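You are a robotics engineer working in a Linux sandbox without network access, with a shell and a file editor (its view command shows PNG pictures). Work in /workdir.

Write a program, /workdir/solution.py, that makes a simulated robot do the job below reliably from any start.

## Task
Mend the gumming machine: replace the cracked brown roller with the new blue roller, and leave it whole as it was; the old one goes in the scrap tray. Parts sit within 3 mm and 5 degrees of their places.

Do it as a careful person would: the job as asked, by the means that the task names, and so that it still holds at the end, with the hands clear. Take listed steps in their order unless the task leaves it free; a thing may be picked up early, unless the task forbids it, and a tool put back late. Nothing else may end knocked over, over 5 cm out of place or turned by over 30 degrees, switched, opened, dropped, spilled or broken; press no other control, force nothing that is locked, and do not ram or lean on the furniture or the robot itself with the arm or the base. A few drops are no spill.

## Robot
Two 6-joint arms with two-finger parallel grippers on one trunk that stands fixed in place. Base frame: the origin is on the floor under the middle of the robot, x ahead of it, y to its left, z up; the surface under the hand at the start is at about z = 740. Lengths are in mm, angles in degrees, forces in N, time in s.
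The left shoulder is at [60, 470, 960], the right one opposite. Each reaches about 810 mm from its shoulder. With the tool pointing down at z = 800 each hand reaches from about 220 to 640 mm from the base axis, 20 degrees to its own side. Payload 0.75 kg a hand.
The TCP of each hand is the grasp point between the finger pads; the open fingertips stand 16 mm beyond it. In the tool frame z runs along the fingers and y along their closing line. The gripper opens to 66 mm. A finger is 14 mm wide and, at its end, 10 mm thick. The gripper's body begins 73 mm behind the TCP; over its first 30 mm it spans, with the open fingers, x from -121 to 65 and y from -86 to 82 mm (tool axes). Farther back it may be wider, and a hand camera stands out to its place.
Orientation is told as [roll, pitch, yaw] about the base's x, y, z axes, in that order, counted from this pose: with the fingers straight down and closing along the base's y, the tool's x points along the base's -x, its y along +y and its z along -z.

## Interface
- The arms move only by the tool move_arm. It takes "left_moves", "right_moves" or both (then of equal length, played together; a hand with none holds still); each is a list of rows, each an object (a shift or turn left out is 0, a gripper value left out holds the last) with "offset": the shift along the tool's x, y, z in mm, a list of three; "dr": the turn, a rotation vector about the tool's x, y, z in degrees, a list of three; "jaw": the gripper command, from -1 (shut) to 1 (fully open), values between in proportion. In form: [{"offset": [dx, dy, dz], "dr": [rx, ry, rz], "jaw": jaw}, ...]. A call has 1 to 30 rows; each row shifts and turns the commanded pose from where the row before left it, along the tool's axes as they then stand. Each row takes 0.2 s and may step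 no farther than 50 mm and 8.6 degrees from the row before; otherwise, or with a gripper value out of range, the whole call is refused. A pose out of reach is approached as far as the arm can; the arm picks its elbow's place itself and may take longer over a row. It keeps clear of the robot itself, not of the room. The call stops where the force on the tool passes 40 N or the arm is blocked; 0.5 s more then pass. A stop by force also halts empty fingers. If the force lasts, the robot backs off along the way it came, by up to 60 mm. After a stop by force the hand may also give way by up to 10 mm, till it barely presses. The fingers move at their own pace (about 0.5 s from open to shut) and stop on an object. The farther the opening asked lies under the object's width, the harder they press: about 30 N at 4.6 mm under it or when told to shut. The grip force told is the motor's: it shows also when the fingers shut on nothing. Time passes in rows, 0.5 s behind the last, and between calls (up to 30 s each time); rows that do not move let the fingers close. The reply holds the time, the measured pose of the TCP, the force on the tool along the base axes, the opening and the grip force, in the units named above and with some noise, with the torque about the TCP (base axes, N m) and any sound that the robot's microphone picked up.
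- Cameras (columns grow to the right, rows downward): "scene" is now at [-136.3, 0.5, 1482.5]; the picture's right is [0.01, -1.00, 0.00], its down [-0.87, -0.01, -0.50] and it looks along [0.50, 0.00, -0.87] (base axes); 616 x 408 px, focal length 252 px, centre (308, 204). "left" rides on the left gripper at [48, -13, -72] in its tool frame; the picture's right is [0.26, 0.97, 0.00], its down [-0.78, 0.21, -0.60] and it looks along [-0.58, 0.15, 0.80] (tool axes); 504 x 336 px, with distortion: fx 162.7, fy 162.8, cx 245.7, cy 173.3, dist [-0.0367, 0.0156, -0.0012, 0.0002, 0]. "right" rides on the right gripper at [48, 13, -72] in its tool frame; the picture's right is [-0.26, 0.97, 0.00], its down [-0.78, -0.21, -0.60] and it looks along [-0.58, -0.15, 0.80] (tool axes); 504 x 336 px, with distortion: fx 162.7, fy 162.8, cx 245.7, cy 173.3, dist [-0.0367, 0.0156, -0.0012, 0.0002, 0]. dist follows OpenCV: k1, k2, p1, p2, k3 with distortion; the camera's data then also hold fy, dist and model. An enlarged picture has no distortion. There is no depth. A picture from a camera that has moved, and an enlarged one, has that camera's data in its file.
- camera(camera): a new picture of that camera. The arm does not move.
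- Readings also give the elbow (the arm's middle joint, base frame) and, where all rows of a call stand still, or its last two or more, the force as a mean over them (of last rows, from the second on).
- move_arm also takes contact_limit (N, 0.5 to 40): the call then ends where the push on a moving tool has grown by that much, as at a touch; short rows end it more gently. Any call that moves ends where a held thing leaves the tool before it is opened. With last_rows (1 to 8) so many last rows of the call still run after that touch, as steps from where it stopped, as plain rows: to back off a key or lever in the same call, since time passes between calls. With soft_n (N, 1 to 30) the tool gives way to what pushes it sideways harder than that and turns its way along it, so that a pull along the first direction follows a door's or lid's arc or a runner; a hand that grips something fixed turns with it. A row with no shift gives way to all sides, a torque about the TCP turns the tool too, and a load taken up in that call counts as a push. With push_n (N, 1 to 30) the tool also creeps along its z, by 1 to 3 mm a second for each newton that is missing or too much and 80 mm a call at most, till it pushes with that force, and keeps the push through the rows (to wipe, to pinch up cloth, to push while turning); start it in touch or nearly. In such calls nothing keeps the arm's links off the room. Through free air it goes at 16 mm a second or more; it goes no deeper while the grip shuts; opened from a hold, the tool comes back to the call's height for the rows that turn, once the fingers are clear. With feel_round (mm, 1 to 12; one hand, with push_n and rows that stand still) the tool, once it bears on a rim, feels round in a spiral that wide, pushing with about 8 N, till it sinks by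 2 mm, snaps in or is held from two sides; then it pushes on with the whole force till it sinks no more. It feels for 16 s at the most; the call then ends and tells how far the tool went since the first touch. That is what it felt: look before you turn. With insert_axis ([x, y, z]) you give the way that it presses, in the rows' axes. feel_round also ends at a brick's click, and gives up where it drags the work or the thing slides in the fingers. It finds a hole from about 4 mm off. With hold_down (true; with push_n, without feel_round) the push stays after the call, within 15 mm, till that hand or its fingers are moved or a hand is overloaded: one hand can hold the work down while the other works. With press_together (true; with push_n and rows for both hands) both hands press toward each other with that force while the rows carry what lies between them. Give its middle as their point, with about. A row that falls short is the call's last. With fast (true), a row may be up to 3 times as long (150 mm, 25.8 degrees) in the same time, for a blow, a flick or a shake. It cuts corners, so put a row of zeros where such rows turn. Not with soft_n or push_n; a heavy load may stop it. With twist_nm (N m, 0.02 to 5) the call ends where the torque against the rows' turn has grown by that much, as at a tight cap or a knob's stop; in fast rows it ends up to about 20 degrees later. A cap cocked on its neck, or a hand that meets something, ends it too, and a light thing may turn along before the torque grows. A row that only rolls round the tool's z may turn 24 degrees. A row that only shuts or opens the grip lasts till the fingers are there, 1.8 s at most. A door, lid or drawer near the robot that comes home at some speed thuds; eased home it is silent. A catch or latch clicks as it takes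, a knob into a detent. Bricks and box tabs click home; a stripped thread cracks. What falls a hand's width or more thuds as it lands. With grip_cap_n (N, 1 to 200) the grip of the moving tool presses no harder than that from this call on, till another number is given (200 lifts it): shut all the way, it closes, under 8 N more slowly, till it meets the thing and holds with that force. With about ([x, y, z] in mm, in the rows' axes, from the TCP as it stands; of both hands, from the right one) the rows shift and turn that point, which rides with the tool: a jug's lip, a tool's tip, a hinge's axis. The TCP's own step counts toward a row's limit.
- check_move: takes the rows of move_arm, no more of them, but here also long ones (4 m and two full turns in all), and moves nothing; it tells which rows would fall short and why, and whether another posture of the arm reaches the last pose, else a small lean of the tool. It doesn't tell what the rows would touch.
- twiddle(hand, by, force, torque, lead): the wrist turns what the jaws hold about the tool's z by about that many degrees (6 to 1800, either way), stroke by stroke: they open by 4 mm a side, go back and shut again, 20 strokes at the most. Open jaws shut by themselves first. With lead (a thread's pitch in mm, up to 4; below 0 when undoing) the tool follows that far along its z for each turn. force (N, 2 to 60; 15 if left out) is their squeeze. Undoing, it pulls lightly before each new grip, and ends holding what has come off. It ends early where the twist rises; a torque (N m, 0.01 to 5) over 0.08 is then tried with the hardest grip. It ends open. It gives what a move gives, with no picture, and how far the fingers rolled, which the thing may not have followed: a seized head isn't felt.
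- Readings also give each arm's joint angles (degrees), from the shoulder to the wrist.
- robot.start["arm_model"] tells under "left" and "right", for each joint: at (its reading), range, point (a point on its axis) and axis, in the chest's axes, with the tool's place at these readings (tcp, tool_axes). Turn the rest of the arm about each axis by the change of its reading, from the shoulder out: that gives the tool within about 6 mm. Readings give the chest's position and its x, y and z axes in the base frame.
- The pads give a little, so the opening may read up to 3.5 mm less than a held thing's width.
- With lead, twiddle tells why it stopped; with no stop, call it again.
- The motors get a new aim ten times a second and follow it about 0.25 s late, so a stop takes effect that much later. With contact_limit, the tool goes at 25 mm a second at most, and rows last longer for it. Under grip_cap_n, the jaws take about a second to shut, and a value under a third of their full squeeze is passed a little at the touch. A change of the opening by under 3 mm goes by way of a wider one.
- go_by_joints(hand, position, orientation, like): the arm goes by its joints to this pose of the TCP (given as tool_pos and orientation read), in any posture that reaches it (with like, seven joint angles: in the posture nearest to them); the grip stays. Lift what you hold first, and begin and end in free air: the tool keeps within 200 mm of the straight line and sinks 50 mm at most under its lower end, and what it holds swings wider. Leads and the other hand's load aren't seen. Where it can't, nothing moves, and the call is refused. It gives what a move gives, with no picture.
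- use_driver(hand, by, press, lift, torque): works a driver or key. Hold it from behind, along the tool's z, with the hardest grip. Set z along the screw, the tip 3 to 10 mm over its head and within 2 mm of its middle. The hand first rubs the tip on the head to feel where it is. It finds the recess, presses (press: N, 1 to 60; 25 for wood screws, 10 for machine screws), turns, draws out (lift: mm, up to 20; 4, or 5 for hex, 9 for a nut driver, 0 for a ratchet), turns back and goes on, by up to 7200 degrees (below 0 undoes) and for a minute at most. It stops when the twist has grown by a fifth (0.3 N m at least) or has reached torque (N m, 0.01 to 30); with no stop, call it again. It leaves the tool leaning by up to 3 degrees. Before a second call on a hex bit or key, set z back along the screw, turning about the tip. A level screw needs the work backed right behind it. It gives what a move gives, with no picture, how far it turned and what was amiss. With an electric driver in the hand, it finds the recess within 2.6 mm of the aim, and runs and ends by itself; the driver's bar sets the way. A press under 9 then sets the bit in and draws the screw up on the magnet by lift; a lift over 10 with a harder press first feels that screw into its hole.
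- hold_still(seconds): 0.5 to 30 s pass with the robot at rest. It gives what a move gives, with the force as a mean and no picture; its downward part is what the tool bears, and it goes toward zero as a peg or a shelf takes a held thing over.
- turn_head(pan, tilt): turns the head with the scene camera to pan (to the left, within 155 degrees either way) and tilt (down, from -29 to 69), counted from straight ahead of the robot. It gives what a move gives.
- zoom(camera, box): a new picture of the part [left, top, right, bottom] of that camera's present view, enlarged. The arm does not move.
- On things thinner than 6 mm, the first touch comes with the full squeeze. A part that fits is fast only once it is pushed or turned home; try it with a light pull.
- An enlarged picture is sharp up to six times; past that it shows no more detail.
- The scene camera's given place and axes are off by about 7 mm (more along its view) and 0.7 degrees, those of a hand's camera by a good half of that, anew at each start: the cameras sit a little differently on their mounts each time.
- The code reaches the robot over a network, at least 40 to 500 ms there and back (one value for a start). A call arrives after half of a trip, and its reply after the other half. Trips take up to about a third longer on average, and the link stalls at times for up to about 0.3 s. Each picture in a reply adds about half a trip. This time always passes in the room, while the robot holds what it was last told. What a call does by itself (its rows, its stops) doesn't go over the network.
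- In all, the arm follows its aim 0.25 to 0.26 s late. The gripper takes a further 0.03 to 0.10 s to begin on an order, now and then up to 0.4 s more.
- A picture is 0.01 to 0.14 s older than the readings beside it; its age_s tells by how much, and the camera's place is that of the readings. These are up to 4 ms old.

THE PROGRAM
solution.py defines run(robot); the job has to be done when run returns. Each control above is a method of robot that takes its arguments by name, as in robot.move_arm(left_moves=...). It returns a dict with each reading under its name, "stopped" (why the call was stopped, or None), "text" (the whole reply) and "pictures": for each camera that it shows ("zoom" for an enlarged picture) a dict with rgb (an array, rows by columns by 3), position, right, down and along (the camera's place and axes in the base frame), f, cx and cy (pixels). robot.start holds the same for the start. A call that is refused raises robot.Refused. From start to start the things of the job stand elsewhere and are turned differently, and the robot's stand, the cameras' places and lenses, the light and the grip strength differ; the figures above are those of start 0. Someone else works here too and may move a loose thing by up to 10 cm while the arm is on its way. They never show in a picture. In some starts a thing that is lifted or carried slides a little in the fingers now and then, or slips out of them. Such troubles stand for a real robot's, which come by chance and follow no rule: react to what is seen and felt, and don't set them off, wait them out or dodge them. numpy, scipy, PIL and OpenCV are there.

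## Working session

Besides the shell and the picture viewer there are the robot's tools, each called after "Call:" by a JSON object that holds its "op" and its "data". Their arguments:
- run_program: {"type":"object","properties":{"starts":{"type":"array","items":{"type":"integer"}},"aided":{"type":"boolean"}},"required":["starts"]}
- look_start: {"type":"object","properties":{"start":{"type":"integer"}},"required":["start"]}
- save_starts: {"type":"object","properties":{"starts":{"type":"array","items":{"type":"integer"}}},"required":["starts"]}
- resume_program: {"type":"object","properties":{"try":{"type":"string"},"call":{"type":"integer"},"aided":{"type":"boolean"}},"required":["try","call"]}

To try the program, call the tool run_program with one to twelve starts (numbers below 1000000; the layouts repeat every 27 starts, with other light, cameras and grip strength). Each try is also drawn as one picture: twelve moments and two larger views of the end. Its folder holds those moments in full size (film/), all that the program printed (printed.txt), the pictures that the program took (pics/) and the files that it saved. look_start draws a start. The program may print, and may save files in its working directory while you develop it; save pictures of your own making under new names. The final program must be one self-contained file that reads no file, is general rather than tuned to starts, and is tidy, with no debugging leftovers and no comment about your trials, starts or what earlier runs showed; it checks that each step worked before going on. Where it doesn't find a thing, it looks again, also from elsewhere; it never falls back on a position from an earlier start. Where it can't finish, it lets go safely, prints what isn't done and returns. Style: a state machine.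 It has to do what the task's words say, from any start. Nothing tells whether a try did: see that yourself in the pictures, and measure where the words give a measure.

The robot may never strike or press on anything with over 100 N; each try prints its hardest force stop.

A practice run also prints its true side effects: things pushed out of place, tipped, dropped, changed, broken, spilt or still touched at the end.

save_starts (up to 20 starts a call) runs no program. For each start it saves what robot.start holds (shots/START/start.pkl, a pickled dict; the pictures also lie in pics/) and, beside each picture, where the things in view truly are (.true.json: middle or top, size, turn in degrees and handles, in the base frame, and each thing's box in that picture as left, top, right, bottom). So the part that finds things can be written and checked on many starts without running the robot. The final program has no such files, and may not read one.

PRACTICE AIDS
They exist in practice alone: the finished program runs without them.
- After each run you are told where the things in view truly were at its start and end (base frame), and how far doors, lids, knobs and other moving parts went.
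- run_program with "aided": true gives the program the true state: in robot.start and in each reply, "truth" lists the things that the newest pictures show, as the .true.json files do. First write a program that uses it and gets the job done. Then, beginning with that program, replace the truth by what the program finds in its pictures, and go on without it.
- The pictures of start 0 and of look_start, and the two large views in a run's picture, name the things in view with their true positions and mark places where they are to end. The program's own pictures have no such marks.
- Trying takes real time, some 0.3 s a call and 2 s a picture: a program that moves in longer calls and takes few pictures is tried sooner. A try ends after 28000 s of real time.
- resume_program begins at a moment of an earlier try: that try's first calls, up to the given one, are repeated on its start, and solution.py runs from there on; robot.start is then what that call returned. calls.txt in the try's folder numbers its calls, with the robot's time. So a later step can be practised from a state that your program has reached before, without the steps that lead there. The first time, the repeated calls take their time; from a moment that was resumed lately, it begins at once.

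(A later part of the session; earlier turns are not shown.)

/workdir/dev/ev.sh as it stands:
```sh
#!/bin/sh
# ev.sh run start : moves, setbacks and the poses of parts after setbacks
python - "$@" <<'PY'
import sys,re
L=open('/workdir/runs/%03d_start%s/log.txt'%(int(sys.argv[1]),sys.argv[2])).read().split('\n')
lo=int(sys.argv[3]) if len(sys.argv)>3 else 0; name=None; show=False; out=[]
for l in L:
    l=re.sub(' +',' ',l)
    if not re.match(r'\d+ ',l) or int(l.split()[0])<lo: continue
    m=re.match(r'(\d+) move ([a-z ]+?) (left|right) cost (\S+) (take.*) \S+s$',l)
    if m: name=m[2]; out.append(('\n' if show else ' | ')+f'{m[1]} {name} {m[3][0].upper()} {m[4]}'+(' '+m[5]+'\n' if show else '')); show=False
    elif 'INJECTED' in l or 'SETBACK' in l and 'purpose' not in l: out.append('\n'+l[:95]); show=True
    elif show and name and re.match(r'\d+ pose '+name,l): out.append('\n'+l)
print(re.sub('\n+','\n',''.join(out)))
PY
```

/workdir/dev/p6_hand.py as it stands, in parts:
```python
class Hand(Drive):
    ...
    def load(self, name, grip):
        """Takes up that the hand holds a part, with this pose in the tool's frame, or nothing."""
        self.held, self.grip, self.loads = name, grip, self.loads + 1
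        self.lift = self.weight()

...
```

```bash
cd /workdir/dev; for s in 126 123 113; do echo == $s; ./ev.sh 26 $s | awk '!(/no way/ && n++>0) && !(/pose/ && n>1)' | head -24 | cut -c1-330; done
```

```text
== 126
 | 18 left cap L 3.6 | 55 right cap R 1.4 | 92 pipe R 7.0
122 SETBACK no way is free to go on with the pipe
125 pose pipe [-123.8 -264.8 190.4] -0.3 err[0.2 1.2 3.4 0.5] tilt 3/6
== 123
 | 18 left cap R 2.3 | 55 right cap R 2.6 | 88 pipe R 7.0 | 124 steel roller R 37.3 | 161 steel roller R 19.6 | 188 brown roller R 3.4 | 244 brown roller R 1.0 | 286 steel roller R 22.7 | 292 steel roller R 18.3 | 299 steel roller R 18.8 | 303 steel roller R 18.9 | 307 steel roller R 18.8
323 SETBACK the steel roller isn't between the fingers
333 pose steel roller [-2.3 -0.2 35.3] -0.1 err[ 271.7 -210.2 714.3 0.2]
333 steel roller R 21.8 take [ -2.4 10. 40.9 -90.1 0. -8. ] put [-169.9 199.9 20.7 90. -0. 8. ]
 | 337 steel roller R 18.2 | 344 steel roller R 18.8
358 SETBACK the steel roller isn't between the fingers
368 pose steel roller [-1.7 0.5 34.5] 0.2 err[ 272.3 -209.5 713.5 0.5]
368 steel roller R 22.2 take [-1.6 -9.7 40.1 90.2 -0.1 8. ] put [-169.9 199.9 20.7 90. -0. 8. ]
 | 372 steel roller R 23.2
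386 SETBACK the steel roller isn't between the fingers
396 pose steel roller [-1.7 0.5 34.5] 0.3 err[ 272.3 -209.5 713.5 0.6]
396 steel roller R 22.2 take [-1.6 -9.6 40.1 90.3 -0.1 8. ] put [-169.9 199.9 20.7 90. -0. 8. ]
 | 400 steel roller R 17.9 | 404 steel roller R 17.9
420 SETBACK the steel roller isn't between the fingers
430 pose steel roller [-2.3 0.7 35.2] -0.1 err[ 271.7 -209.3 714.2 0.2]
430 steel roller R 21.5 take [-2.2 -9.5 40.9 89.9 -0. 8. ] put [-169.9 199.9 20.7 90. -0. 8. ]
 | 434 steel roller R 17.9 | 439 steel roller R 18.0 | 443 steel roller R 17.9 | 449 steel roller R 18.0
465 SETBACK the steel roller isn't between the fingers
475 pose steel roller [-1.6 -1.9 34.4] 0.3 err[ 272.4 -211.9 713.4 0.6]
475 steel roller R 22.6 take [ -1.7 8.3 40.1 -89.7 0.1 -8. ] put [-169.9 199.9 20.7 90. -0. 8. ]
 | 479 steel roller R 18.1 | 485 steel roller R 21.0 | 489 steel roller R 22.6
502 SETBACK the steel roller isn't between the fingers
512 pose steel roller [-1.6 -2. 34.4] 0.2 err[ 272.4 -212. 713.4 0.5]
512 steel roller R 22.6 take [ -1.7 8.2 40.1 -89.8 0.1 -8. ] put [-169.9 199.9 20.7 90. -0. 8. ]
== 113
 | 18 left cap L 1.6 | 56 right cap R 2.1 | 95 pipe R 4.0 | 137 steel roller L 13.2
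167 SETBACK stopped in row 11 (left hand): the held thing left the tool; the commanded pose is 
174 pose steel roller [86.4 6.8 25.5] -30.4 err[-0.6 -1.2 -0.5 0.1]
174 brown roller R 1.6 take [-0. 1.9 51.7 90.5 0. 8. ] put [ 56.4 -251.3 27.7 1. 8. 0.1]
 | 237 blue roller L 4.2 | 308 steel roller R 11.1
329 SETBACK stopped in row 3 (right hand): the held thing left the tool; the commanded pose is 
337 pose steel roller [106.7 -3.7 15. ] -20.8 err[-1.3 -1.7 0. -0.2]
337 steel roller R 19.6 take [ 92.5 -40.4 21.3 69.2 5.7 14.9] put [ 0. -39.3 85.3 90.5 0. 16. ]
505 SETBACK the steel roller doesn't go in
525 pose steel roller [-118.1 -233.6 200.8] 0.3 err[ 4.9 11.4 25.8 1.8]
552 SETBACK not found: right cap
556 pose steel roller [-119.7 -234.5 199.8] 0.2 err[ 2.3 10.5 25.8 1.8]
556 SETBACK no way is free to go on with the steel roller
559 pose steel roller [-116. -233.3 201.6] 0.1 err[ 2. 10.7 26.6 1.7]
```

```bash
cd /workdir/dev; awk '$1>=92 && $1<=122' ../runs/026_start126/log.txt | grep -v "creep\|nudge" | cut -c1-190 | head -60
```

```text
92   fit [41] right cap sc 0.88 rig0.92/43 x [-1.1  0.7 -0.1] err[-0.2 -0.5  0.  -0.2] 0.2s
92   pose brown roller [ 0.  0. 46.] 0.2 err[ 0. -0.  0.  0.]
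92   pose steel roller [ 0.  0. 79.] 0.2 err[ 0. -0.  0.  0.]
92   pose pipe [  0.   0. 113.] 0.2 err[ 0. -0.  0.  0.]
92   pose tray [  48.4 -226.7    0. ] -92.0 
92   pose rest [ 17.7 251.2   0. ] 16.8 
92   pose blue roller [  1.6 229.4  26.1] -66.1 err[-0.4 -0.6 -0.9 -0.2]
92   pose left cap [-71.6 357.5  12. ] -29.5 err[-1.6 -0.5  0.   0.3]
92   pose right cap [  28.8 -329.5   12. ] -0.0 err[-0.2 -0.5  0.  -0.2]
92 CHOOSE 
92  move pipe right cost 7.0 take [  0.  -12.4 124.1  90.2  -0.   23. ] put [-150.   122.6   20.1   90.     0.1   23. ] 10.0s
92 REACH ('pipe', 'right')
96   fit [42] machine sc 0.77 mac0.83/91 ste0.55/17 bro0.79/13 pip0.78/65 res0.74/82 x [-0.  -0.  -0.3  0.3  0.1 -0.1]  1.1s
99   fit [43] machine sc 0.78 mac0.82/98 ste0.78/20 bro0.84/15 pip0.78/68 res0.71/54 x [-0.1 -0.4  0.  -0.1 -0.2  0.1]  0.9s
99 GRASP ('pipe', 'right')
105 LIFT ('pipe', 'right')
116 CARRY ('pipe', 'right')
119   fit [44] pipe sc 0.74 pip0.66/49 mac0.85/43 res0.74/153 x [-0.8 -0.5 -0.1 -0.4 -0.3  0.1 -0.   0.2  1.   1.4 -0.  -0. ] err[-2.   1.5  1.7 -0.2] tilt 1/5 0.7s
120   fit [45] tray sc 0.52 tra0.54/55 x [ 0.  -0.2 -0. ] err[ 0.2 -0.8 -0.2] 0.1s
120   fit [46] rest sc 0.78 res0.80/92 x [-0.1 -0.1  0.1] err[ -0.4   0.1 -10.   -0.3] 0.2s
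120   fit [47] blue roller sc 0.55 blu0.62/16 bra0.63/5 x [ 0.1 -0.   0.1] err[-0.4 -0.7 -0.9 -0.1] 0.1s
120   fit [48] left cap sc 0.63 lef0.72/13 x [-0.2 -0.1  0. ] err[-1.8 -0.6  0.   0.3] 0.1s
120   fit [49] right cap sc 0.00 rig0.00/13 x [0. 0. 0.] err[-0.2 -0.5  0.  -0.2] 0.1s
120 SURVEY 
122   fit [50] tray sc 0.65 tra0.68/56 x [ 0.1 -0.5  0.1] err[-0.1 -0.8 -0.1] 0.1s
122   fit [51] rest sc 0.78 res0.79/129 x [-0.  0.  0.]  0.2s
122   fit [52] blue roller sc 0.57 blu0.63/19 bra0.63/6 x [-0.  -0.3  0. ] err[-0.7 -0.7 -0.9 -0.2] 0.1s
122   fit [53] left cap sc 0.63 lef0.72/13 x [-0.2 -0.1  0. ] err[-1.8 -0.6  0.   0.3] 0.1s
122   fit [54] right cap sc 0.42 rig0.58/5 x [-0.6 -0.1 -0. ] err[-0.8 -0.6  0.  -0.3] 0.1s
122   pose brown roller [ 0.  0. 46.] 0.2 err[ 0. -0.  0.  0.]
122   pose steel roller [ 0.  0. 79.] 0.2 err[ 0. -0.  0.  0.]
122   pose pipe [-121.9 -263.3  190.3] -0.2 err[1.1 1.7 3.3 0.6] tilt 3/6
122   pose tray [  48.4 -226.7    0. ] -92.0 err[ 0.4 -0.7 -0.2]
122   pose rest [ 17.7 251.2   0. ] 16.8 
122   pose blue roller [  1.6 229.4  26.1] -66.1 err[-0.4 -0.6 -0.9 -0.2]
122   pose left cap [-71.6 357.5  12. ] -29.5 err[-1.6 -0.5  0.   0.3]
122   pose right cap [  28.8 -329.5   12. ] -0.0 err[-0.2 -0.5  0.  -0.2]
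122 CHOOSE 
122 SETBACK no way is free to go on with the pipe
122 RECOVER 
```

```bash
cd /workdir/dev; awk '$1>=124 && $1<=290' ../runs/026_start123/log.txt | grep -E "^[0-9]+ ([A-Z]| move)|pose steel|creep.*op 2[0-9]" | cut -c1-150 | awk '$1<190 || $1>280 || /pose|move/' | head -70
```

```text
124   pose steel roller [ 0.  0. 79.] -0.3 err[0. 0. 0. 0.]
124 CHOOSE 
124  move steel roller right cost 37.3 take [  0.  -22.6  85.4 -90.3  -0.  -37. ] put [-146.2  337.3   21.4   80.     5.8   36.4] 5.6s
124 REACH ('steel roller', 'right')
131 GRASP ('steel roller', 'right')
137 LIFT ('steel roller', 'right')
138     creep [-1.  -1.  79.6] miss [-0.2 -0.9 -5.2 -0.3  0.2 -0. ] lift 4.5 op 29.5
139     creep [-0.3 -0.4 88.8] miss [ 0.5 -0.4  3.4 -0.8  0.7  0.2] lift 6.3 op 29.5
140     creep [-0.6 -0.6 89.2] miss [ 0.2 -0.5 -5.6 -0.9  0.7  0. ] lift 4.0 op 29.5
141     creep [-0.   0.  95.4] miss [ 0.7  0.1  0.1 -0.5  0.4 -0.1] lift 6.0 op 29.5
142     creep [-0.6 -0.5 99.5] miss [ 0.2 -0.5 -1.9 -0.6  0.4 -0.1] lift 5.1 op 29.5
143     creep [ -0.7  -0.6 101.5] miss [ 0.1 -0.5 -3.9 -0.7  0.4  0. ] lift 5.4 op 29.5
144     creep [ -1.1  -0.7 105.8] miss [-0.4 -0.6 -1.5 -1.1  0.5 -0.3] lift 6.7 op 29.5
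145     creep [ -1.3  -1.  111.1] miss [-0.5 -0.9 -0.7 -1.2  0.5  0.1] lift 6.2 op 29.5
146     creep [ -1.5  -1.3 114.5] miss [-0.5 -1.2 -2.6 -1.2  0.5  0.2] lift 5.6 op 29.5
147     creep [ -0.7  -0.  122.3] miss [ 0.2  0.1  1.6 -0.6 -0.   0.2] lift 6.4 op 29.5
148     creep [ -0.5  -0.1 127.2] miss [ 0.2  0.  -1.2 -0.4 -0.2  0.1] lift 4.8 op 29.5
149     creep [ -1.8  -1.6 129.9] miss [-0.8 -1.5 -3.1 -0.9  0.3  0.4] lift 4.9 op 29.5
150     creep [ -1.3  -1.8 134.8] miss [-0.4 -1.6 -1.  -0.9 -0.   0.3] lift 5.9 op 29.5
151     creep [ -1.5  -1.3 140.7] miss [-0.7 -1.2 -0.3 -0.5 -0.2  0.2] lift 5.5 op 29.5
152     creep [ -0.3   0.6 146.8] miss [ 0.7  0.6  2.9 -0.1 -0.2  0.5] lift 5.0 op 29.5
153 CARRY ('steel roller', 'right')
158 SURVEY 
161   pose steel roller [-128.3 -299.1  183.1] -11.3 err[-3.3 -0.1  2.1 -0. ]
161 CHOOSE 
161  move steel roller right cost 19.6 take [-123.6 -275.7  188.7   78.7    6.7   37.6] put [-170.1  234.1   19.7   90.    -0.2   36.2] 5.9s
161 CARRY ('steel roller', 'right')
165 LAY ('steel roller', 'right')
168     creep [-168.2  211.7   30.7] miss [ 1.7  1.6  2.5  0.9 -0.2  0.1] lift 4.5 op 29.4
169     creep [-168.7  209.7   24.8] miss [ 1.2 -0.4 -0.1  0.4 -0.1  0.3] lift 3.7 op 29.4
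170     creep [-169.5  210.3   21.6] miss [0.4 0.2 0.9 0.6 0.2 0.2] lift 4.3 op 29.4
171     creep [-169.   209.6   19.9] miss [ 0.9 -0.5  1.1  0.5  0.1  0.3] lift 4.5 op 29.4
172     creep [-168.6  209.9   18.2] miss [ 1.3 -0.2  1.3  0.6  0.   0.2] lift 4.1 op 29.4
173     creep [-168.6  209.6   16.2] miss [ 1.3 -0.5  1.   0.6  0.1  0.1] lift 3.7 op 29.4
174     creep [-168.4  209.8   15.5] miss [ 1.5 -0.3  2.2  0.7  0.1  0.1] lift 3.7 op 29.5
175     creep [-168.   209.9   14.1] miss [ 1.9 -0.2  1.5  0.8  0.2  0. ] lift 2.9 op 29.5
176     creep [-168.2  211.    14.6] miss [ 1.9  1.1  3.4  0.4 -1.1 -0.5] lift 2.4 op 29.4
177     creep [-167.7  211.5   14.4] miss [ 2.4  1.5  3.   0.6 -1.1 -0.7] lift 1.2 op 29.5
178     creep [-167.8  211.1   14.3] miss [ 2.4  1.1  3.   0.6 -0.8 -0.7] lift 0.2 op 29.5
179     creep [-167.8  211.2   14.3] miss [ 2.4  1.2  3.1  0.6 -0.7 -0.7] lift -0.9 op 29.4
179 RELEASE ('steel roller', 'right')
182 SURVEY 
183 HEARD thud
188   pose steel roller [-82.6 -41.8  68.5] -25.9 err[ 191.4 -251.8  747.5  -25.6]
188 CHOOSE 
188  move brown roller right cost 3.4 take [  0.   -1.9  51.7 -90.3  -0.   -8. ] put [ -16.8 -222.1   27.7  176.7   -8.     0.4] 0.2s
188 REACH ('brown roller', 'right')
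244  move brown roller right cost 1.0 take [-118.8 -279.1  193.   116.4   -2.3    7.9] put [ -16.3 -220.2   26.4  176.4   -8.1    0.5] 0.2s
274   pose steel roller [-1.5 -2.4 34.3] 0.3 err[ 272.5 -212.4  713.3    0.6]
286 CHOOSE 
286  move steel roller right cost 22.7 take [ -1.6   7.8  40.  -89.7   0.1  -8. ] put [-169.9  199.9   20.7   90.    -0.     8. ] 5.1s
286 REACH ('steel roller', 'right')
```

```bash
cd /workdir/dev; cat > a70.py <<'E'
import glob,re,numpy as np
np.set_printoptions(precision=1,suppress=True,linewidth=200)
rows=[]
for d in sorted(glob.glob('/workdir/runs/0[12][0-9]_start*')):
    run=int(d.split('/')[-1][:3])
    if run<17: continue
    try: L=open(d+'/log.txt').read().split('\n')
    except: continue
    st=None; last=None; put=None
    for l in L:
        m=re.match(r'\d+  move .*put \[(.*?)\]',l)
        if m: put=np.array(m[1].split(),float)
        m=re.match(r"(\d+) LAY \('(\w+ roller)', '(\w+)'",l)
        if m: st=m[2] if m[2]!='brown roller' else None; side=m[3]; rel=False; continue
        if 'RELEASE' in l: rel=True
        m=re.match(r'\d+     creep \[(.*?)\] miss \[(.*?)\] lift (\S+)',l)
        if m and st and not rel: last=np.array(m[1].split(),float),np.array(m[2].split(),float),float(m[3])
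        m=st and rel and re.match(r'(\d+)   pose '+st+r' \[(.*?)\] (\S+)',l)
        if m:
            p=np.array(m[2].split(),float)
            if last[0][2]<(19 if st[0]=='s' else 22): rows.append((np.linalg.norm((p-last[0])[:2]),run,d.split('start')[-1],m[1],st[:2],side[0],last[0],(p-last[0])[:2],'miss',last[1],'lean',put[3:]))
            st=None
rows.sort(key=lambda r:-r[0]); print(len(rows),np.array([r[0] for r in rows]))
for r in rows[:12]: print('%.0f'%r[0],*r[1:])
E
python a70.py
```

```text
Traceback (most recent call last):
  File "/workdir/dev/a70.py", line 17, in <module>
    if m and st and not rel: last=np.array(m[1].split(),float),np.array(m[2].split(),float),float(m[3])
                                                               ~~~~~~~~^^^^^^^^^^^^^^^^^^^^
ValueError: could not convert string to float: '0.2]'
```

```bash
cd /workdir/dev; python - <<'E'
import pickle,numpy as np
np.set_printoptions(precision=1,suppress=True,linewidth=200)
D=pickle.load(open('/workdir/runs/026_start123/log.pkl','rb'))
for i in range(174,184):
    n,kw,r=D['log'][i]
    rows=kw.get('right_moves',[])
    print(i+1,n,len(rows),[ (np.array(x['offset']).round(1).tolist(),x.get('jaw')) for x in rows[:3]],r.get('time'),r.get('right_tool_pos'),r.get('right_orientation'),r.get('right_opening'),r.get('right_ft_force'),[t['centre'] for t in r.get('truth',[]) if t['name']=='steel roller'])
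E
ls /workdir/runs/026_start123/film | head -20
```

```text
175 move_arm 2 [([2.2, 0.2, 1.6], None), ([0.0, 0.0, 0.0], None)] 317.2 [280.3, 81.4, 758.1] [0.4, -37.1, 89.4] 29.5 [-2.9, -4.1, 4.3] [[283.0, 54.0, 755.0]]
176 move_arm 2 [([-4.4, 2.4, -1.6], None), ([0.0, 0.0, 0.0], None)] 318.2 [280.3, 82.7, 758.6] [-1.2, -36.7, 89.8] 29.4 [-1.5, -5.4, 3.4] [[283.0, 55.0, 755.0]]
177 move_arm 2 [([8.2, 1.5, 5.2], None), ([0.0, 0.0, 0.0], None)] 319.2 [280.8, 83.1, 758.5] [-1.2, -36.9, 89.6] 29.5 [-0.3, -1.8, 5.6] [[283.0, 55.0, 755.0]]
178 move_arm 2 [([2.6, 0.8, 1.4], None), ([0.0, 0.0, 0.0], None)] 320.3 [280.8, 82.7, 758.4] [-0.8, -36.9, 89.4] 29.5 [-0.6, 0.0, 5.4] [[284.0, 55.0, 755.0]]
179 move_arm 2 [([2.7, 0.6, 1.0], None), ([0.0, 0.0, 0.0], None)] 321.3 [280.8, 82.8, 758.4] [-0.7, -36.9, 89.3] 29.4 [0.0, -1.2, 7.2] [[284.0, 55.0, 755.0]]
180 move_arm 2 [([-12.7, -5.7, -9.9], None), ([0.0, 0.0, 0.0], None)] 322.4 [280.9, 82.8, 758.4] [-0.9, -36.9, 89.4] 29.4 [2.8, 3.2, 1.4] [[284.0, 55.0, 755.0]]
181 move_arm 1 [([0.0, 0.0, 0.0], 0.18181818181818188)] 324.1 [280.4, 83.2, 758.6] [-0.8, -37.0, 89.4] 39.4 [-0.1, -0.1, 0.5] [[284.0, 55.0, 755.0]]
182 move_arm 4 [([-11.4, 0.8, -13.7], None), ([-5.3, 0.1, -7.0], None), ([-5.3, 0.1, -7.0], None)] 325.5 [281.4, 82.8, 795.7] [-1.0, -37.0, 89.0] 39.4 [4.1, 6.1, -4.4] [[258.0, 55.0, 755.0]]
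183 move_arm 24 [([-27.7, -1.7, -28.7], None), ([-20.6, 0.5, -26.5], None), ([-20.6, 0.5, -26.5], None)] 331.0 [221.4, -452.5, 1059.0] [1.5, -2.6, 0.8] 39.4 [0.3, 0.3, -3.6] [[178.0, 55.0, 61.0]]
184 zoom 0 [] None None None None None [[178.0, 55.0, 61.0]]
00_0s.png
01_39s.png
02_101s.png
03_151s.png
04_237s.png
05_383s.png
06_544s.png
07_869s.png
08_1043s.png
09_1228s.png
10_1522s.png
11_1696s.png
```

```bash
cd /workdir/dev; wc -l p*.py; cat mk.sh; cat lg.sh ev.sh; cat p9_job.py
```

```text
    89 p1_geometry.py
   114 p2_shapes.py
   137 p3_models.py
   282 p4_vision.py
   168 p5_arm.py
   156 p6_hand.py
   510 p7_world.py
   255 p8_plan.py
   347 p9_job.py
  2058 total
#!/bin/sh
cd /workdir/dev; cat p1_geometry.py p2_shapes.py p3_models.py p4_vision.py p5_arm.py p6_hand.py p7_world.py p8_plan.py p9_job.py "$@" > ../solution.py; cd /tmp; python -c "exec(open('/workdir/solution.py').read())"
#!/bin/sh
# lg.sh run start : the state lines of a log
grep -E "^[0-9]+ ([A-Z]| move)" /workdir/runs/$(printf %03d $1)_start$2/log.txt | sed -E "s/\('([a-z ]+)', '([a-z]+)'\)//; s/ +/ /g" | awk '/CHOOSE|SETBACK|STOP/{printf "\n"} /GRASP|LIFT|CARRY|RELEASE|HEARD|CHOOSE/{next} {printf "%s| ", $0}' | cut -c1-330
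#!/bin/sh
# ev.sh run start : moves, setbacks and the poses of parts after setbacks
python - "$@" <<'PY'
import sys,re
L=open('/workdir/runs/%03d_start%s/log.txt'%(int(sys.argv[1]),sys.argv[2])).read().split('\n')
lo=int(sys.argv[3]) if len(sys.argv)>3 else 0; name=None; show=False; out=[]
for l in L:
    l=re.sub(' +',' ',l)
    if not re.match(r'\d+ ',l) or int(l.split()[0])<lo: continue
    m=re.match(r'(\d+) move ([a-z ]+?) (left|right) cost (\S+) (take.*) \S+s$',l)
    if m: name=m[2]; out.append(('\n' if show else ' | ')+f'{m[1]} {name} {m[3][0].upper()} {m[4]}'+(' '+m[5]+'\n' if show else '')); show=False
    elif 'INJECTED' in l or 'SETBACK' in l and 'purpose' not in l: out.append('\n'+l[:95]); show=True
    elif show and name and re.match(r'\d+ pose '+name,l): out.append('\n'+l)
print(re.sub('\n+','\n',''.join(out)))
PY


# ---------------------------------------------------------------- the job

MOST_MOVES, MOST_SETBACKS = 50, 20


class Job:
    """A state machine: each state is a method that does one step, checks it and returns the next state."""

    def __init__(self, robot):
        self.robot = robot
        self.hands = {side: Hand(robot, side) for side in ('left', 'right')}
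        self.world = World(robot, self.hands)
        self.move, self.booked, self.regrip = None, {}, False
        self.put_in, self.doubted, self.unchecked = set(), set(), None
        self.moves = self.setbacks = self.tries = 0

    def run(self):
        """Goes from state to state. A step that fails leads to recovery."""
        state = self.prepare
        while state:
            try:
                state = state()
            except (Setback, self.robot.Refused, np.linalg.LinAlgError) as trouble:
                print(f'{state.__name__}: {trouble}')
                self.setbacks += 1
                if state == self.give_up:
                    return
                state = self.give_up if state == self.recover and self.setbacks > MOST_SETBACKS else self.recover

    # ------------------------------------------------------------ helpers

    def travel(self, hand, goal, pace=35, opening=None):
        """Goes up, and then across to a pose or to over it."""
        above = cruising(hand.tool)
        hand.go(above, *hand.swing(above, cruising(goal)), pace=pace, opening=opening)

    def withdraw(self, hand):
        """Takes a hand out of the scene camera's way. A loaded one stays over the bench."""
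        home = pose((240, -hand.sign * 470, 1060), POINTING_DOWN)
        if hand.held:
            yaws = np.arange(-180, 180, 15)
            spot = apply(self.world.poses['machine'], (-120, -hand.sign * 280, CRUISE - BENCH))
            homes = np.array([pose(spot, turn(Z * yaw) @ hand.tool[:3, :3]) for yaw in yaws])
            home = homes[np.argmin(hand.strain(homes) + 0.005 * np.abs(yaws))]
        if np.linalg.norm(hand.tool[:3, 3] - home[:3, 3]) > 40:
            self.travel(hand, home, 28 if hand.held else 45)

    def check_hold(self):
        if not self.move.hand.holds(self.move.name, self.move.grip):
            raise Setback(f"the {self.move.name} isn't between the fingers")

    def above_place(self, height):
        return shifted(self.move.place @ inv(self.move.hand.grip), Z * height)

    def seating(self):
        return bool(np.linalg.norm(self.move.place[:3, 3] - self.world.seat(self.move.name)[:3, 3]) < 1)

    def entry_height(self):
        """How far over its seat a part hangs just clear of the posts."""
        part = PARTS[self.move.name]
        return POST_TOP + 3 + {'roller': 8, 'pipe': 9, 'cap': 12}[part.kind] - part.seat[2, 3]

    def look_at_load(self, *others):
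        self.check_hold()
        return self.world.look(self.move.hand, (self.move.name, *others), self.seating())

    def disturbed(self):
        """Whether one of the loose things seems to have been moved. Each may raise that doubt once in a move."""
        world = self.world
        wide = world.overview()
        moved = {name for name in world.loose() if name in world.poses and name not in (*self.doubted, self.move.name)
                 and not (name == 'brown roller' and world.done(name)) and not world.stayed(name, wide)}
        self.doubted |= moved
        return bool(moved)

    def missing(self):
        return [name for name in ('tray', *PARTS) if name not in self.world.poses]

    # ------------------------------------------------------------ states that find things

    def prepare(self):
        """Clears the view and finds the machine, from several places of the head if need be."""
        for hand in self.hands.values():
            self.withdraw(hand)
        for pan, tilt in ((0, 50), (-12, 44), (12, 56)):
            self.world.turn_head(pan, tilt)
            if 'machine' in self.world.poses or self.world.find_machine():
                return self.calibrate
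        print("The gumming machine isn't to be seen.")
        return self.give_up

    def calibrate(self):
        """Each hand's camera looks at its own fingers, for its place on the hand,
        and at the machine, for the arm's errors."""
        world = self.world
        for hand in self.hands.values():
            for aside, height, least in ((190, 250, 0.7), (150, 230, 0.62), (230, 220, 0.55)):
                if not hand.calibrated:
                    station = pose((-40, -hand.sign * aside, height), turn(Z * 90 * hand.sign) @ POINTING_DOWN)
                    self.travel(hand, hand.within_reach(world.poses['machine'] @ station, 570), opening=66)
                    hand.calibrated = world.find_mount(hand, least) and world.look(hand).get('machine', 0) > 0.38
            self.withdraw(hand)
            if not hand.calibrated:
                raise Setback(f"the {hand.side} camera doesn't make out its fingers and the machine")
        return self.survey

    def survey(self):
        """With the hands out of the way: are the things where they were left? If not, where?"""
        world = self.world
        for hand in self.hands.values():
            self.withdraw(hand)
        seated = [name for name in PARTS if name in self.put_in and world.in_machine(name)]
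        if seated and not world.holder():
            close = world.snap('scene', world.corners('machine'))
            for name in seated:
                if name == self.unchecked and not world.inspect(name, close):
                    del world.poses[name]
                elif kind_of(name) == 'roller':
                    world.end_play(name, close)
        wide = world.overview()
        for name in world.loose():
            scrapped = name == 'brown roller' and name != self.unchecked and world.done(name)
            if not scrapped and not (world.holder() and name in world.poses and world.stayed(name, wide)):
                world.relocate(name, wide, name == self.unchecked)
        self.unchecked = None
        if not world.holder():
            world.map_bench(wide)
        return self.search if self.missing() else self.choose

    def search(self):
        """Looks for what is missing from other places, with the hands' cameras."""
        world = self.world
        for ahead, aside in ((-60, 130), (-60, 300), (60, 200), (-170, 200)):
            for hand in self.hands.values():
                if self.missing() and not hand.held:
                    station = pose((ahead, -hand.sign * aside, 240), turn(Z * 60 * hand.sign) @ POINTING_DOWN)
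                    self.travel(hand, hand.within_reach(world.poses['machine'] @ station, 570))
                    wide = world.snap(hand.side, CELLS[::30, ::30].reshape(-1, 3))
                    for name in self.missing():
                        world.find(name, wide)
                    self.withdraw(hand)
        if self.missing():
            self.setbacks += MOST_SETBACKS // 4     # A whole search in vain weighs more than other setbacks.
            raise Setback('not found: ' + ', '.join(self.missing()))
        if not world.holder():
            world.map_bench(world.overview())
        return self.choose

    # ------------------------------------------------------------ states that move a part

    def choose(self):
        """The next part that isn't where it belongs goes there, once those that lie over it are laid aside."""
        world = self.world
        task, holder = world.next_part(), world.holder()
        if task is None:
            print('The machine is whole again with the blue roller in it, and the brown one is in the scrap tray.')
            return None
        self.moves += 1
        if self.moves > MOST_MOVES:
            return self.give_up
        over = [other for other in PARTS if world.covers(other, task)]
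        topmost = max(over, key=lambda other: round(world.poses[other][2, 3] / 10), default=task)
        name = holder.held if holder else topmost
        self.regrip |= not holder and world.tumbled(name)
        self.move = plan(world, name, name == task and not over and not self.regrip, self.booked)
        if self.move is None:
            raise Setback(f'no way is free to go on with the {name}')
        return self.carry if holder else self.reach

    def reach(self):
        """Brings the open hand over the part, looking on the way."""
        name, hand, world = self.move.name, self.move.hand, self.world
        hold, planned = self.move.taken @ self.move.grip, world.poses[name]
        for other in self.hands.values():
            if other is not hand:
                self.withdraw(other)
        self.travel(hand, backed_off(planned @ hold, 70), opening=max(self.move.opening, LOOKING_WIDTH))
        if hand.tool[2, 3] > (planned @ hold)[2, 3] + 100:
            world.look(hand)
        seated = world.seated(name)
        for distance in (70, 30, 28):
            hand.go_exactly(backed_off(world.poses[name] @ hold, distance), 3, 2)
            before = inv(hand.tool) @ world.poses[name]
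            if world.look(hand, () if seated else (name,)).get(name, 0) < 0.3:
                del world.poses[name]
                raise Setback(f"the {name} isn't where it was")
            if np.linalg.norm(gap(planned, world.poses[name]) * LEVER) > 8:
                return self.choose
            if distance < 50 and np.linalg.norm(unstep(inv(before) @ inv(hand.tool) @ world.poses[name]) * LEVER) < 2.5:
                break
        if not seated and kind_of(name) != 'cap' and world.slid(name, world.hand_view(hand)):
            return self.choose
        return self.survey if not seated and self.disturbed() else self.grasp

    def grasp(self):
        """Goes down to the part and shuts the fingers; their opening tells whether they hold it."""
        name, hand = self.move.name, self.move.hand
        tool = self.world.poses[name] @ self.move.taken @ self.move.grip
        hand.send([hand.aim], self.move.opening)
        hand.go(backed_off(tool, 5), pace=10)
        hand.settle(hand.as_read(backed_off(tool, 5)), 1.5, 3)
        hand.creep(tool, 3, 5)
        hand.send([hand.aim] * 2, 0)
        self.check_hold()
        found, planned = inv(hand.tool) @ self.world.poses[name], inv(self.move.grip)
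        hand.load(name, pose(found[:3, 3] * (1, 0, 1) + planned[:3, 3] * Y, planned[:3, :3]))
        return self.lift

    def lift(self):
        """Draws the part gently off its place or out of the slots, and then takes it up."""
        name, hand, world = self.move.name, self.move.hand, self.world
        world.now()
        height = 12
        if world.in_machine(name):
            height = max(world.seat(name)[2, 3] + self.entry_height() - world.poses[name][2, 3], 0) + 3
        if not hand.draw_up(shifted(hand.tool, Z * height)):
            raise Setback(f"the {name} doesn't come free")
        hand.go(cruising(shifted(hand.tool, Z * 10)), pace=20)
        self.check_hold()
        return self.carry

    def carry(self):
        """Brings the part over its place, and looks how it sits in the hand and whether the place is as it was."""
        name, hand, world = self.move.name, self.move.hand, self.world
        above, grip = self.above_place(self.entry_height() + 25 if self.seating() else 55), hand.grip
        self.travel(hand, above, 28)
        hand.go(above, pace=10)
        under = {other: world.poses[other] for other in ('tray', 'rest') if world.lies_on(self.move.place, other)}
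        support = self.look_at_load(*under)
        for other, before in under.items():
            if support.get(other, 0) < 0.3 and other not in self.doubted:
                self.doubted.add(other)
                return self.survey
            self.move = self.move._replace(place=world.poses[other] @ inv(before) @ self.move.place)
        if self.seating() and kind_of(name) != 'cap' and world.slid(name, world.load_view(hand)):
            self.look_at_load()
        if np.linalg.norm(gap(grip, hand.grip) * LEVER) > 12 or not self.seating() and self.disturbed():
            return self.survey
        self.tries = 0
        return self.align if self.seating() else self.lay

    def lay(self):
        """Sets the part down by feel. A place where it meets something too early counts as taken."""
        name, hand = self.move.name, self.move.hand
        hand.go(self.above_place(20), pace=10)
        hand.settle(hand.as_read(self.above_place(20)), 2, 3)
        if hand.creep(self.above_place(6), 4) and hand.creep(self.above_place(-15), PARTS[name].weight + 1.5, 3):
            raise Setback(f'nothing bears the {name}')
        if hand.tool[2, 3] > self.above_place(8)[2, 3]:
            self.world.avoid(self.move.place)
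            raise Setback(f'something is in the way of the {name}')
        return self.release

    def align(self):
        """Hangs the part just over the slots."""
        name, hand = self.move.name, self.move.hand
        ends = np.outer(BOTH, Y) * (10 if kind_of(name) == 'cap' else 105)
        allowed = {'roller': (2.2, 1.2, 3), 'pipe': (1.1, 1, 2.5), 'cap': (1, 1.4, 2.5)}[kind_of(name)]
        for _ in range(5):
            hand.go_exactly(self.above_place(self.entry_height()), 0.9, 6)
            self.look_at_load()
            misses = apply(inv(shifted(self.move.place, Z * self.entry_height())) @ self.world.poses[name], ends) - ends
            if np.all(np.abs(misses) < allowed):
                break
        return self.insert

    def insert(self):
        """Lowers a rod till it bears, or presses a cap till it clicks.
        What catches on the way is lifted for another try."""
        name, hand = self.move.name, self.move.hand
        part, entry = PARTS[name], self.entry_height()
        hand.heard.clear()
        if part.kind == 'cap':
            aside = Y * (0, 1.5, -1.5)[self.tries % 3]
            if hand.creep(shifted(self.above_place(entry - 6.5), aside), 2.5, 3):
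                hand.creep(shifted(self.above_place(-12), aside), 14, 3, 'snap')
            home = hand.has_heard('snap')
        else:
            entered = hand.creep(self.above_place(entry - 8), part.weight + 2.5, 3)
            home = entered and hand.creep(self.above_place(7), part.weight + 6)
            if home:
                hand.settle(hand.as_read(self.above_place(7)), 0.9, 4)
                home = not hand.creep(self.above_place(-8), part.weight + 3, 3)
                home &= part.kind == 'roller' or hand.tool[2, 3] < self.above_place(4)[2, 3]
        self.check_hold()
        if home or not hand.draw_up(self.above_place(entry + 3)):
            return self.release
        self.tries += 1
        if self.tries > 2:
            self.regrip = True
            raise Setback(f"the {name} doesn't go in")
        self.look_at_load()
        return self.align

    def release(self):
        """Lets go and backs off. The survey that follows checks how the part lies."""
        name, hand, world = self.move.name, self.move.hand, self.world
        world.now()
        free = (0, kind_of(name) != 'cap', 0, 0, 0, 0) if self.seating() else (1, 1, 0, 0, 0, 1)
        left = bridged(self.move.place, gap(self.move.place, world.poses[name]) * free)
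        hand.let_go(self.move.opening)
        world.poses[name] = rod_pose(left[:3, 3], left[:3, 1]) if kind_of(name) == 'roller' else left
        self.put_in = self.put_in | {name} if self.seating() else self.put_in - {name}
        self.doubted, self.regrip, self.unchecked = set(), False, name
        hand.go(backed_off(hand.tool, 35), pace=10)
        return self.survey

    # ------------------------------------------------------------ states after a setback

    def recover(self):
        """Gets the hands free and up, and forgets the place of a part that has left the fingers."""
        for hand in self.hands.values():
            hand.relax()
            if hand.held and not hand.holds(hand.held, inv(hand.grip)):
                del self.world.poses[hand.held]
                hand.load(None, None)
            if hand.held and not hand.draw_up(cruising(hand.tool)):
                self.world.now()
                hand.let_go(self.move.opening)
            if not hand.held and self.move and hand is self.move.hand:
                hand.relax(self.move.opening)
                hand.go(backed_off(hand.tool, 35), pace=10)
        if self.setbacks >= MOST_SETBACKS:
            return self.give_up
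        return self.survey if all(hand.calibrated for hand in self.hands.values()) else self.prepare

    def give_up(self):
        """Sets down what is held, and takes the hands away."""
        print('Not done: ' + ', '.join(f'the {name}' for name in PARTS if not self.world.done(name)))
        hand = self.world.holder()
        if hand:
            self.move = 'tray' in self.world.poses and attempt(self.world, hand.held, False, {})
            if self.move:
                self.travel(hand, self.above_place(55), 28)
                hand.go(self.above_place(30), pace=10)
            hand.creep(shifted(hand.tool, Z * (BENCH - hand.tool[2, 3])), PARTS[hand.held].weight + 2, 4)
            hand.let_go(PARTS[hand.held].width + 12)
            hand.go(backed_off(hand.tool, 35), pace=10)
        for hand in self.hands.values():
            self.withdraw(hand)
        return None


def run(robot):
    Job(robot).run()
```

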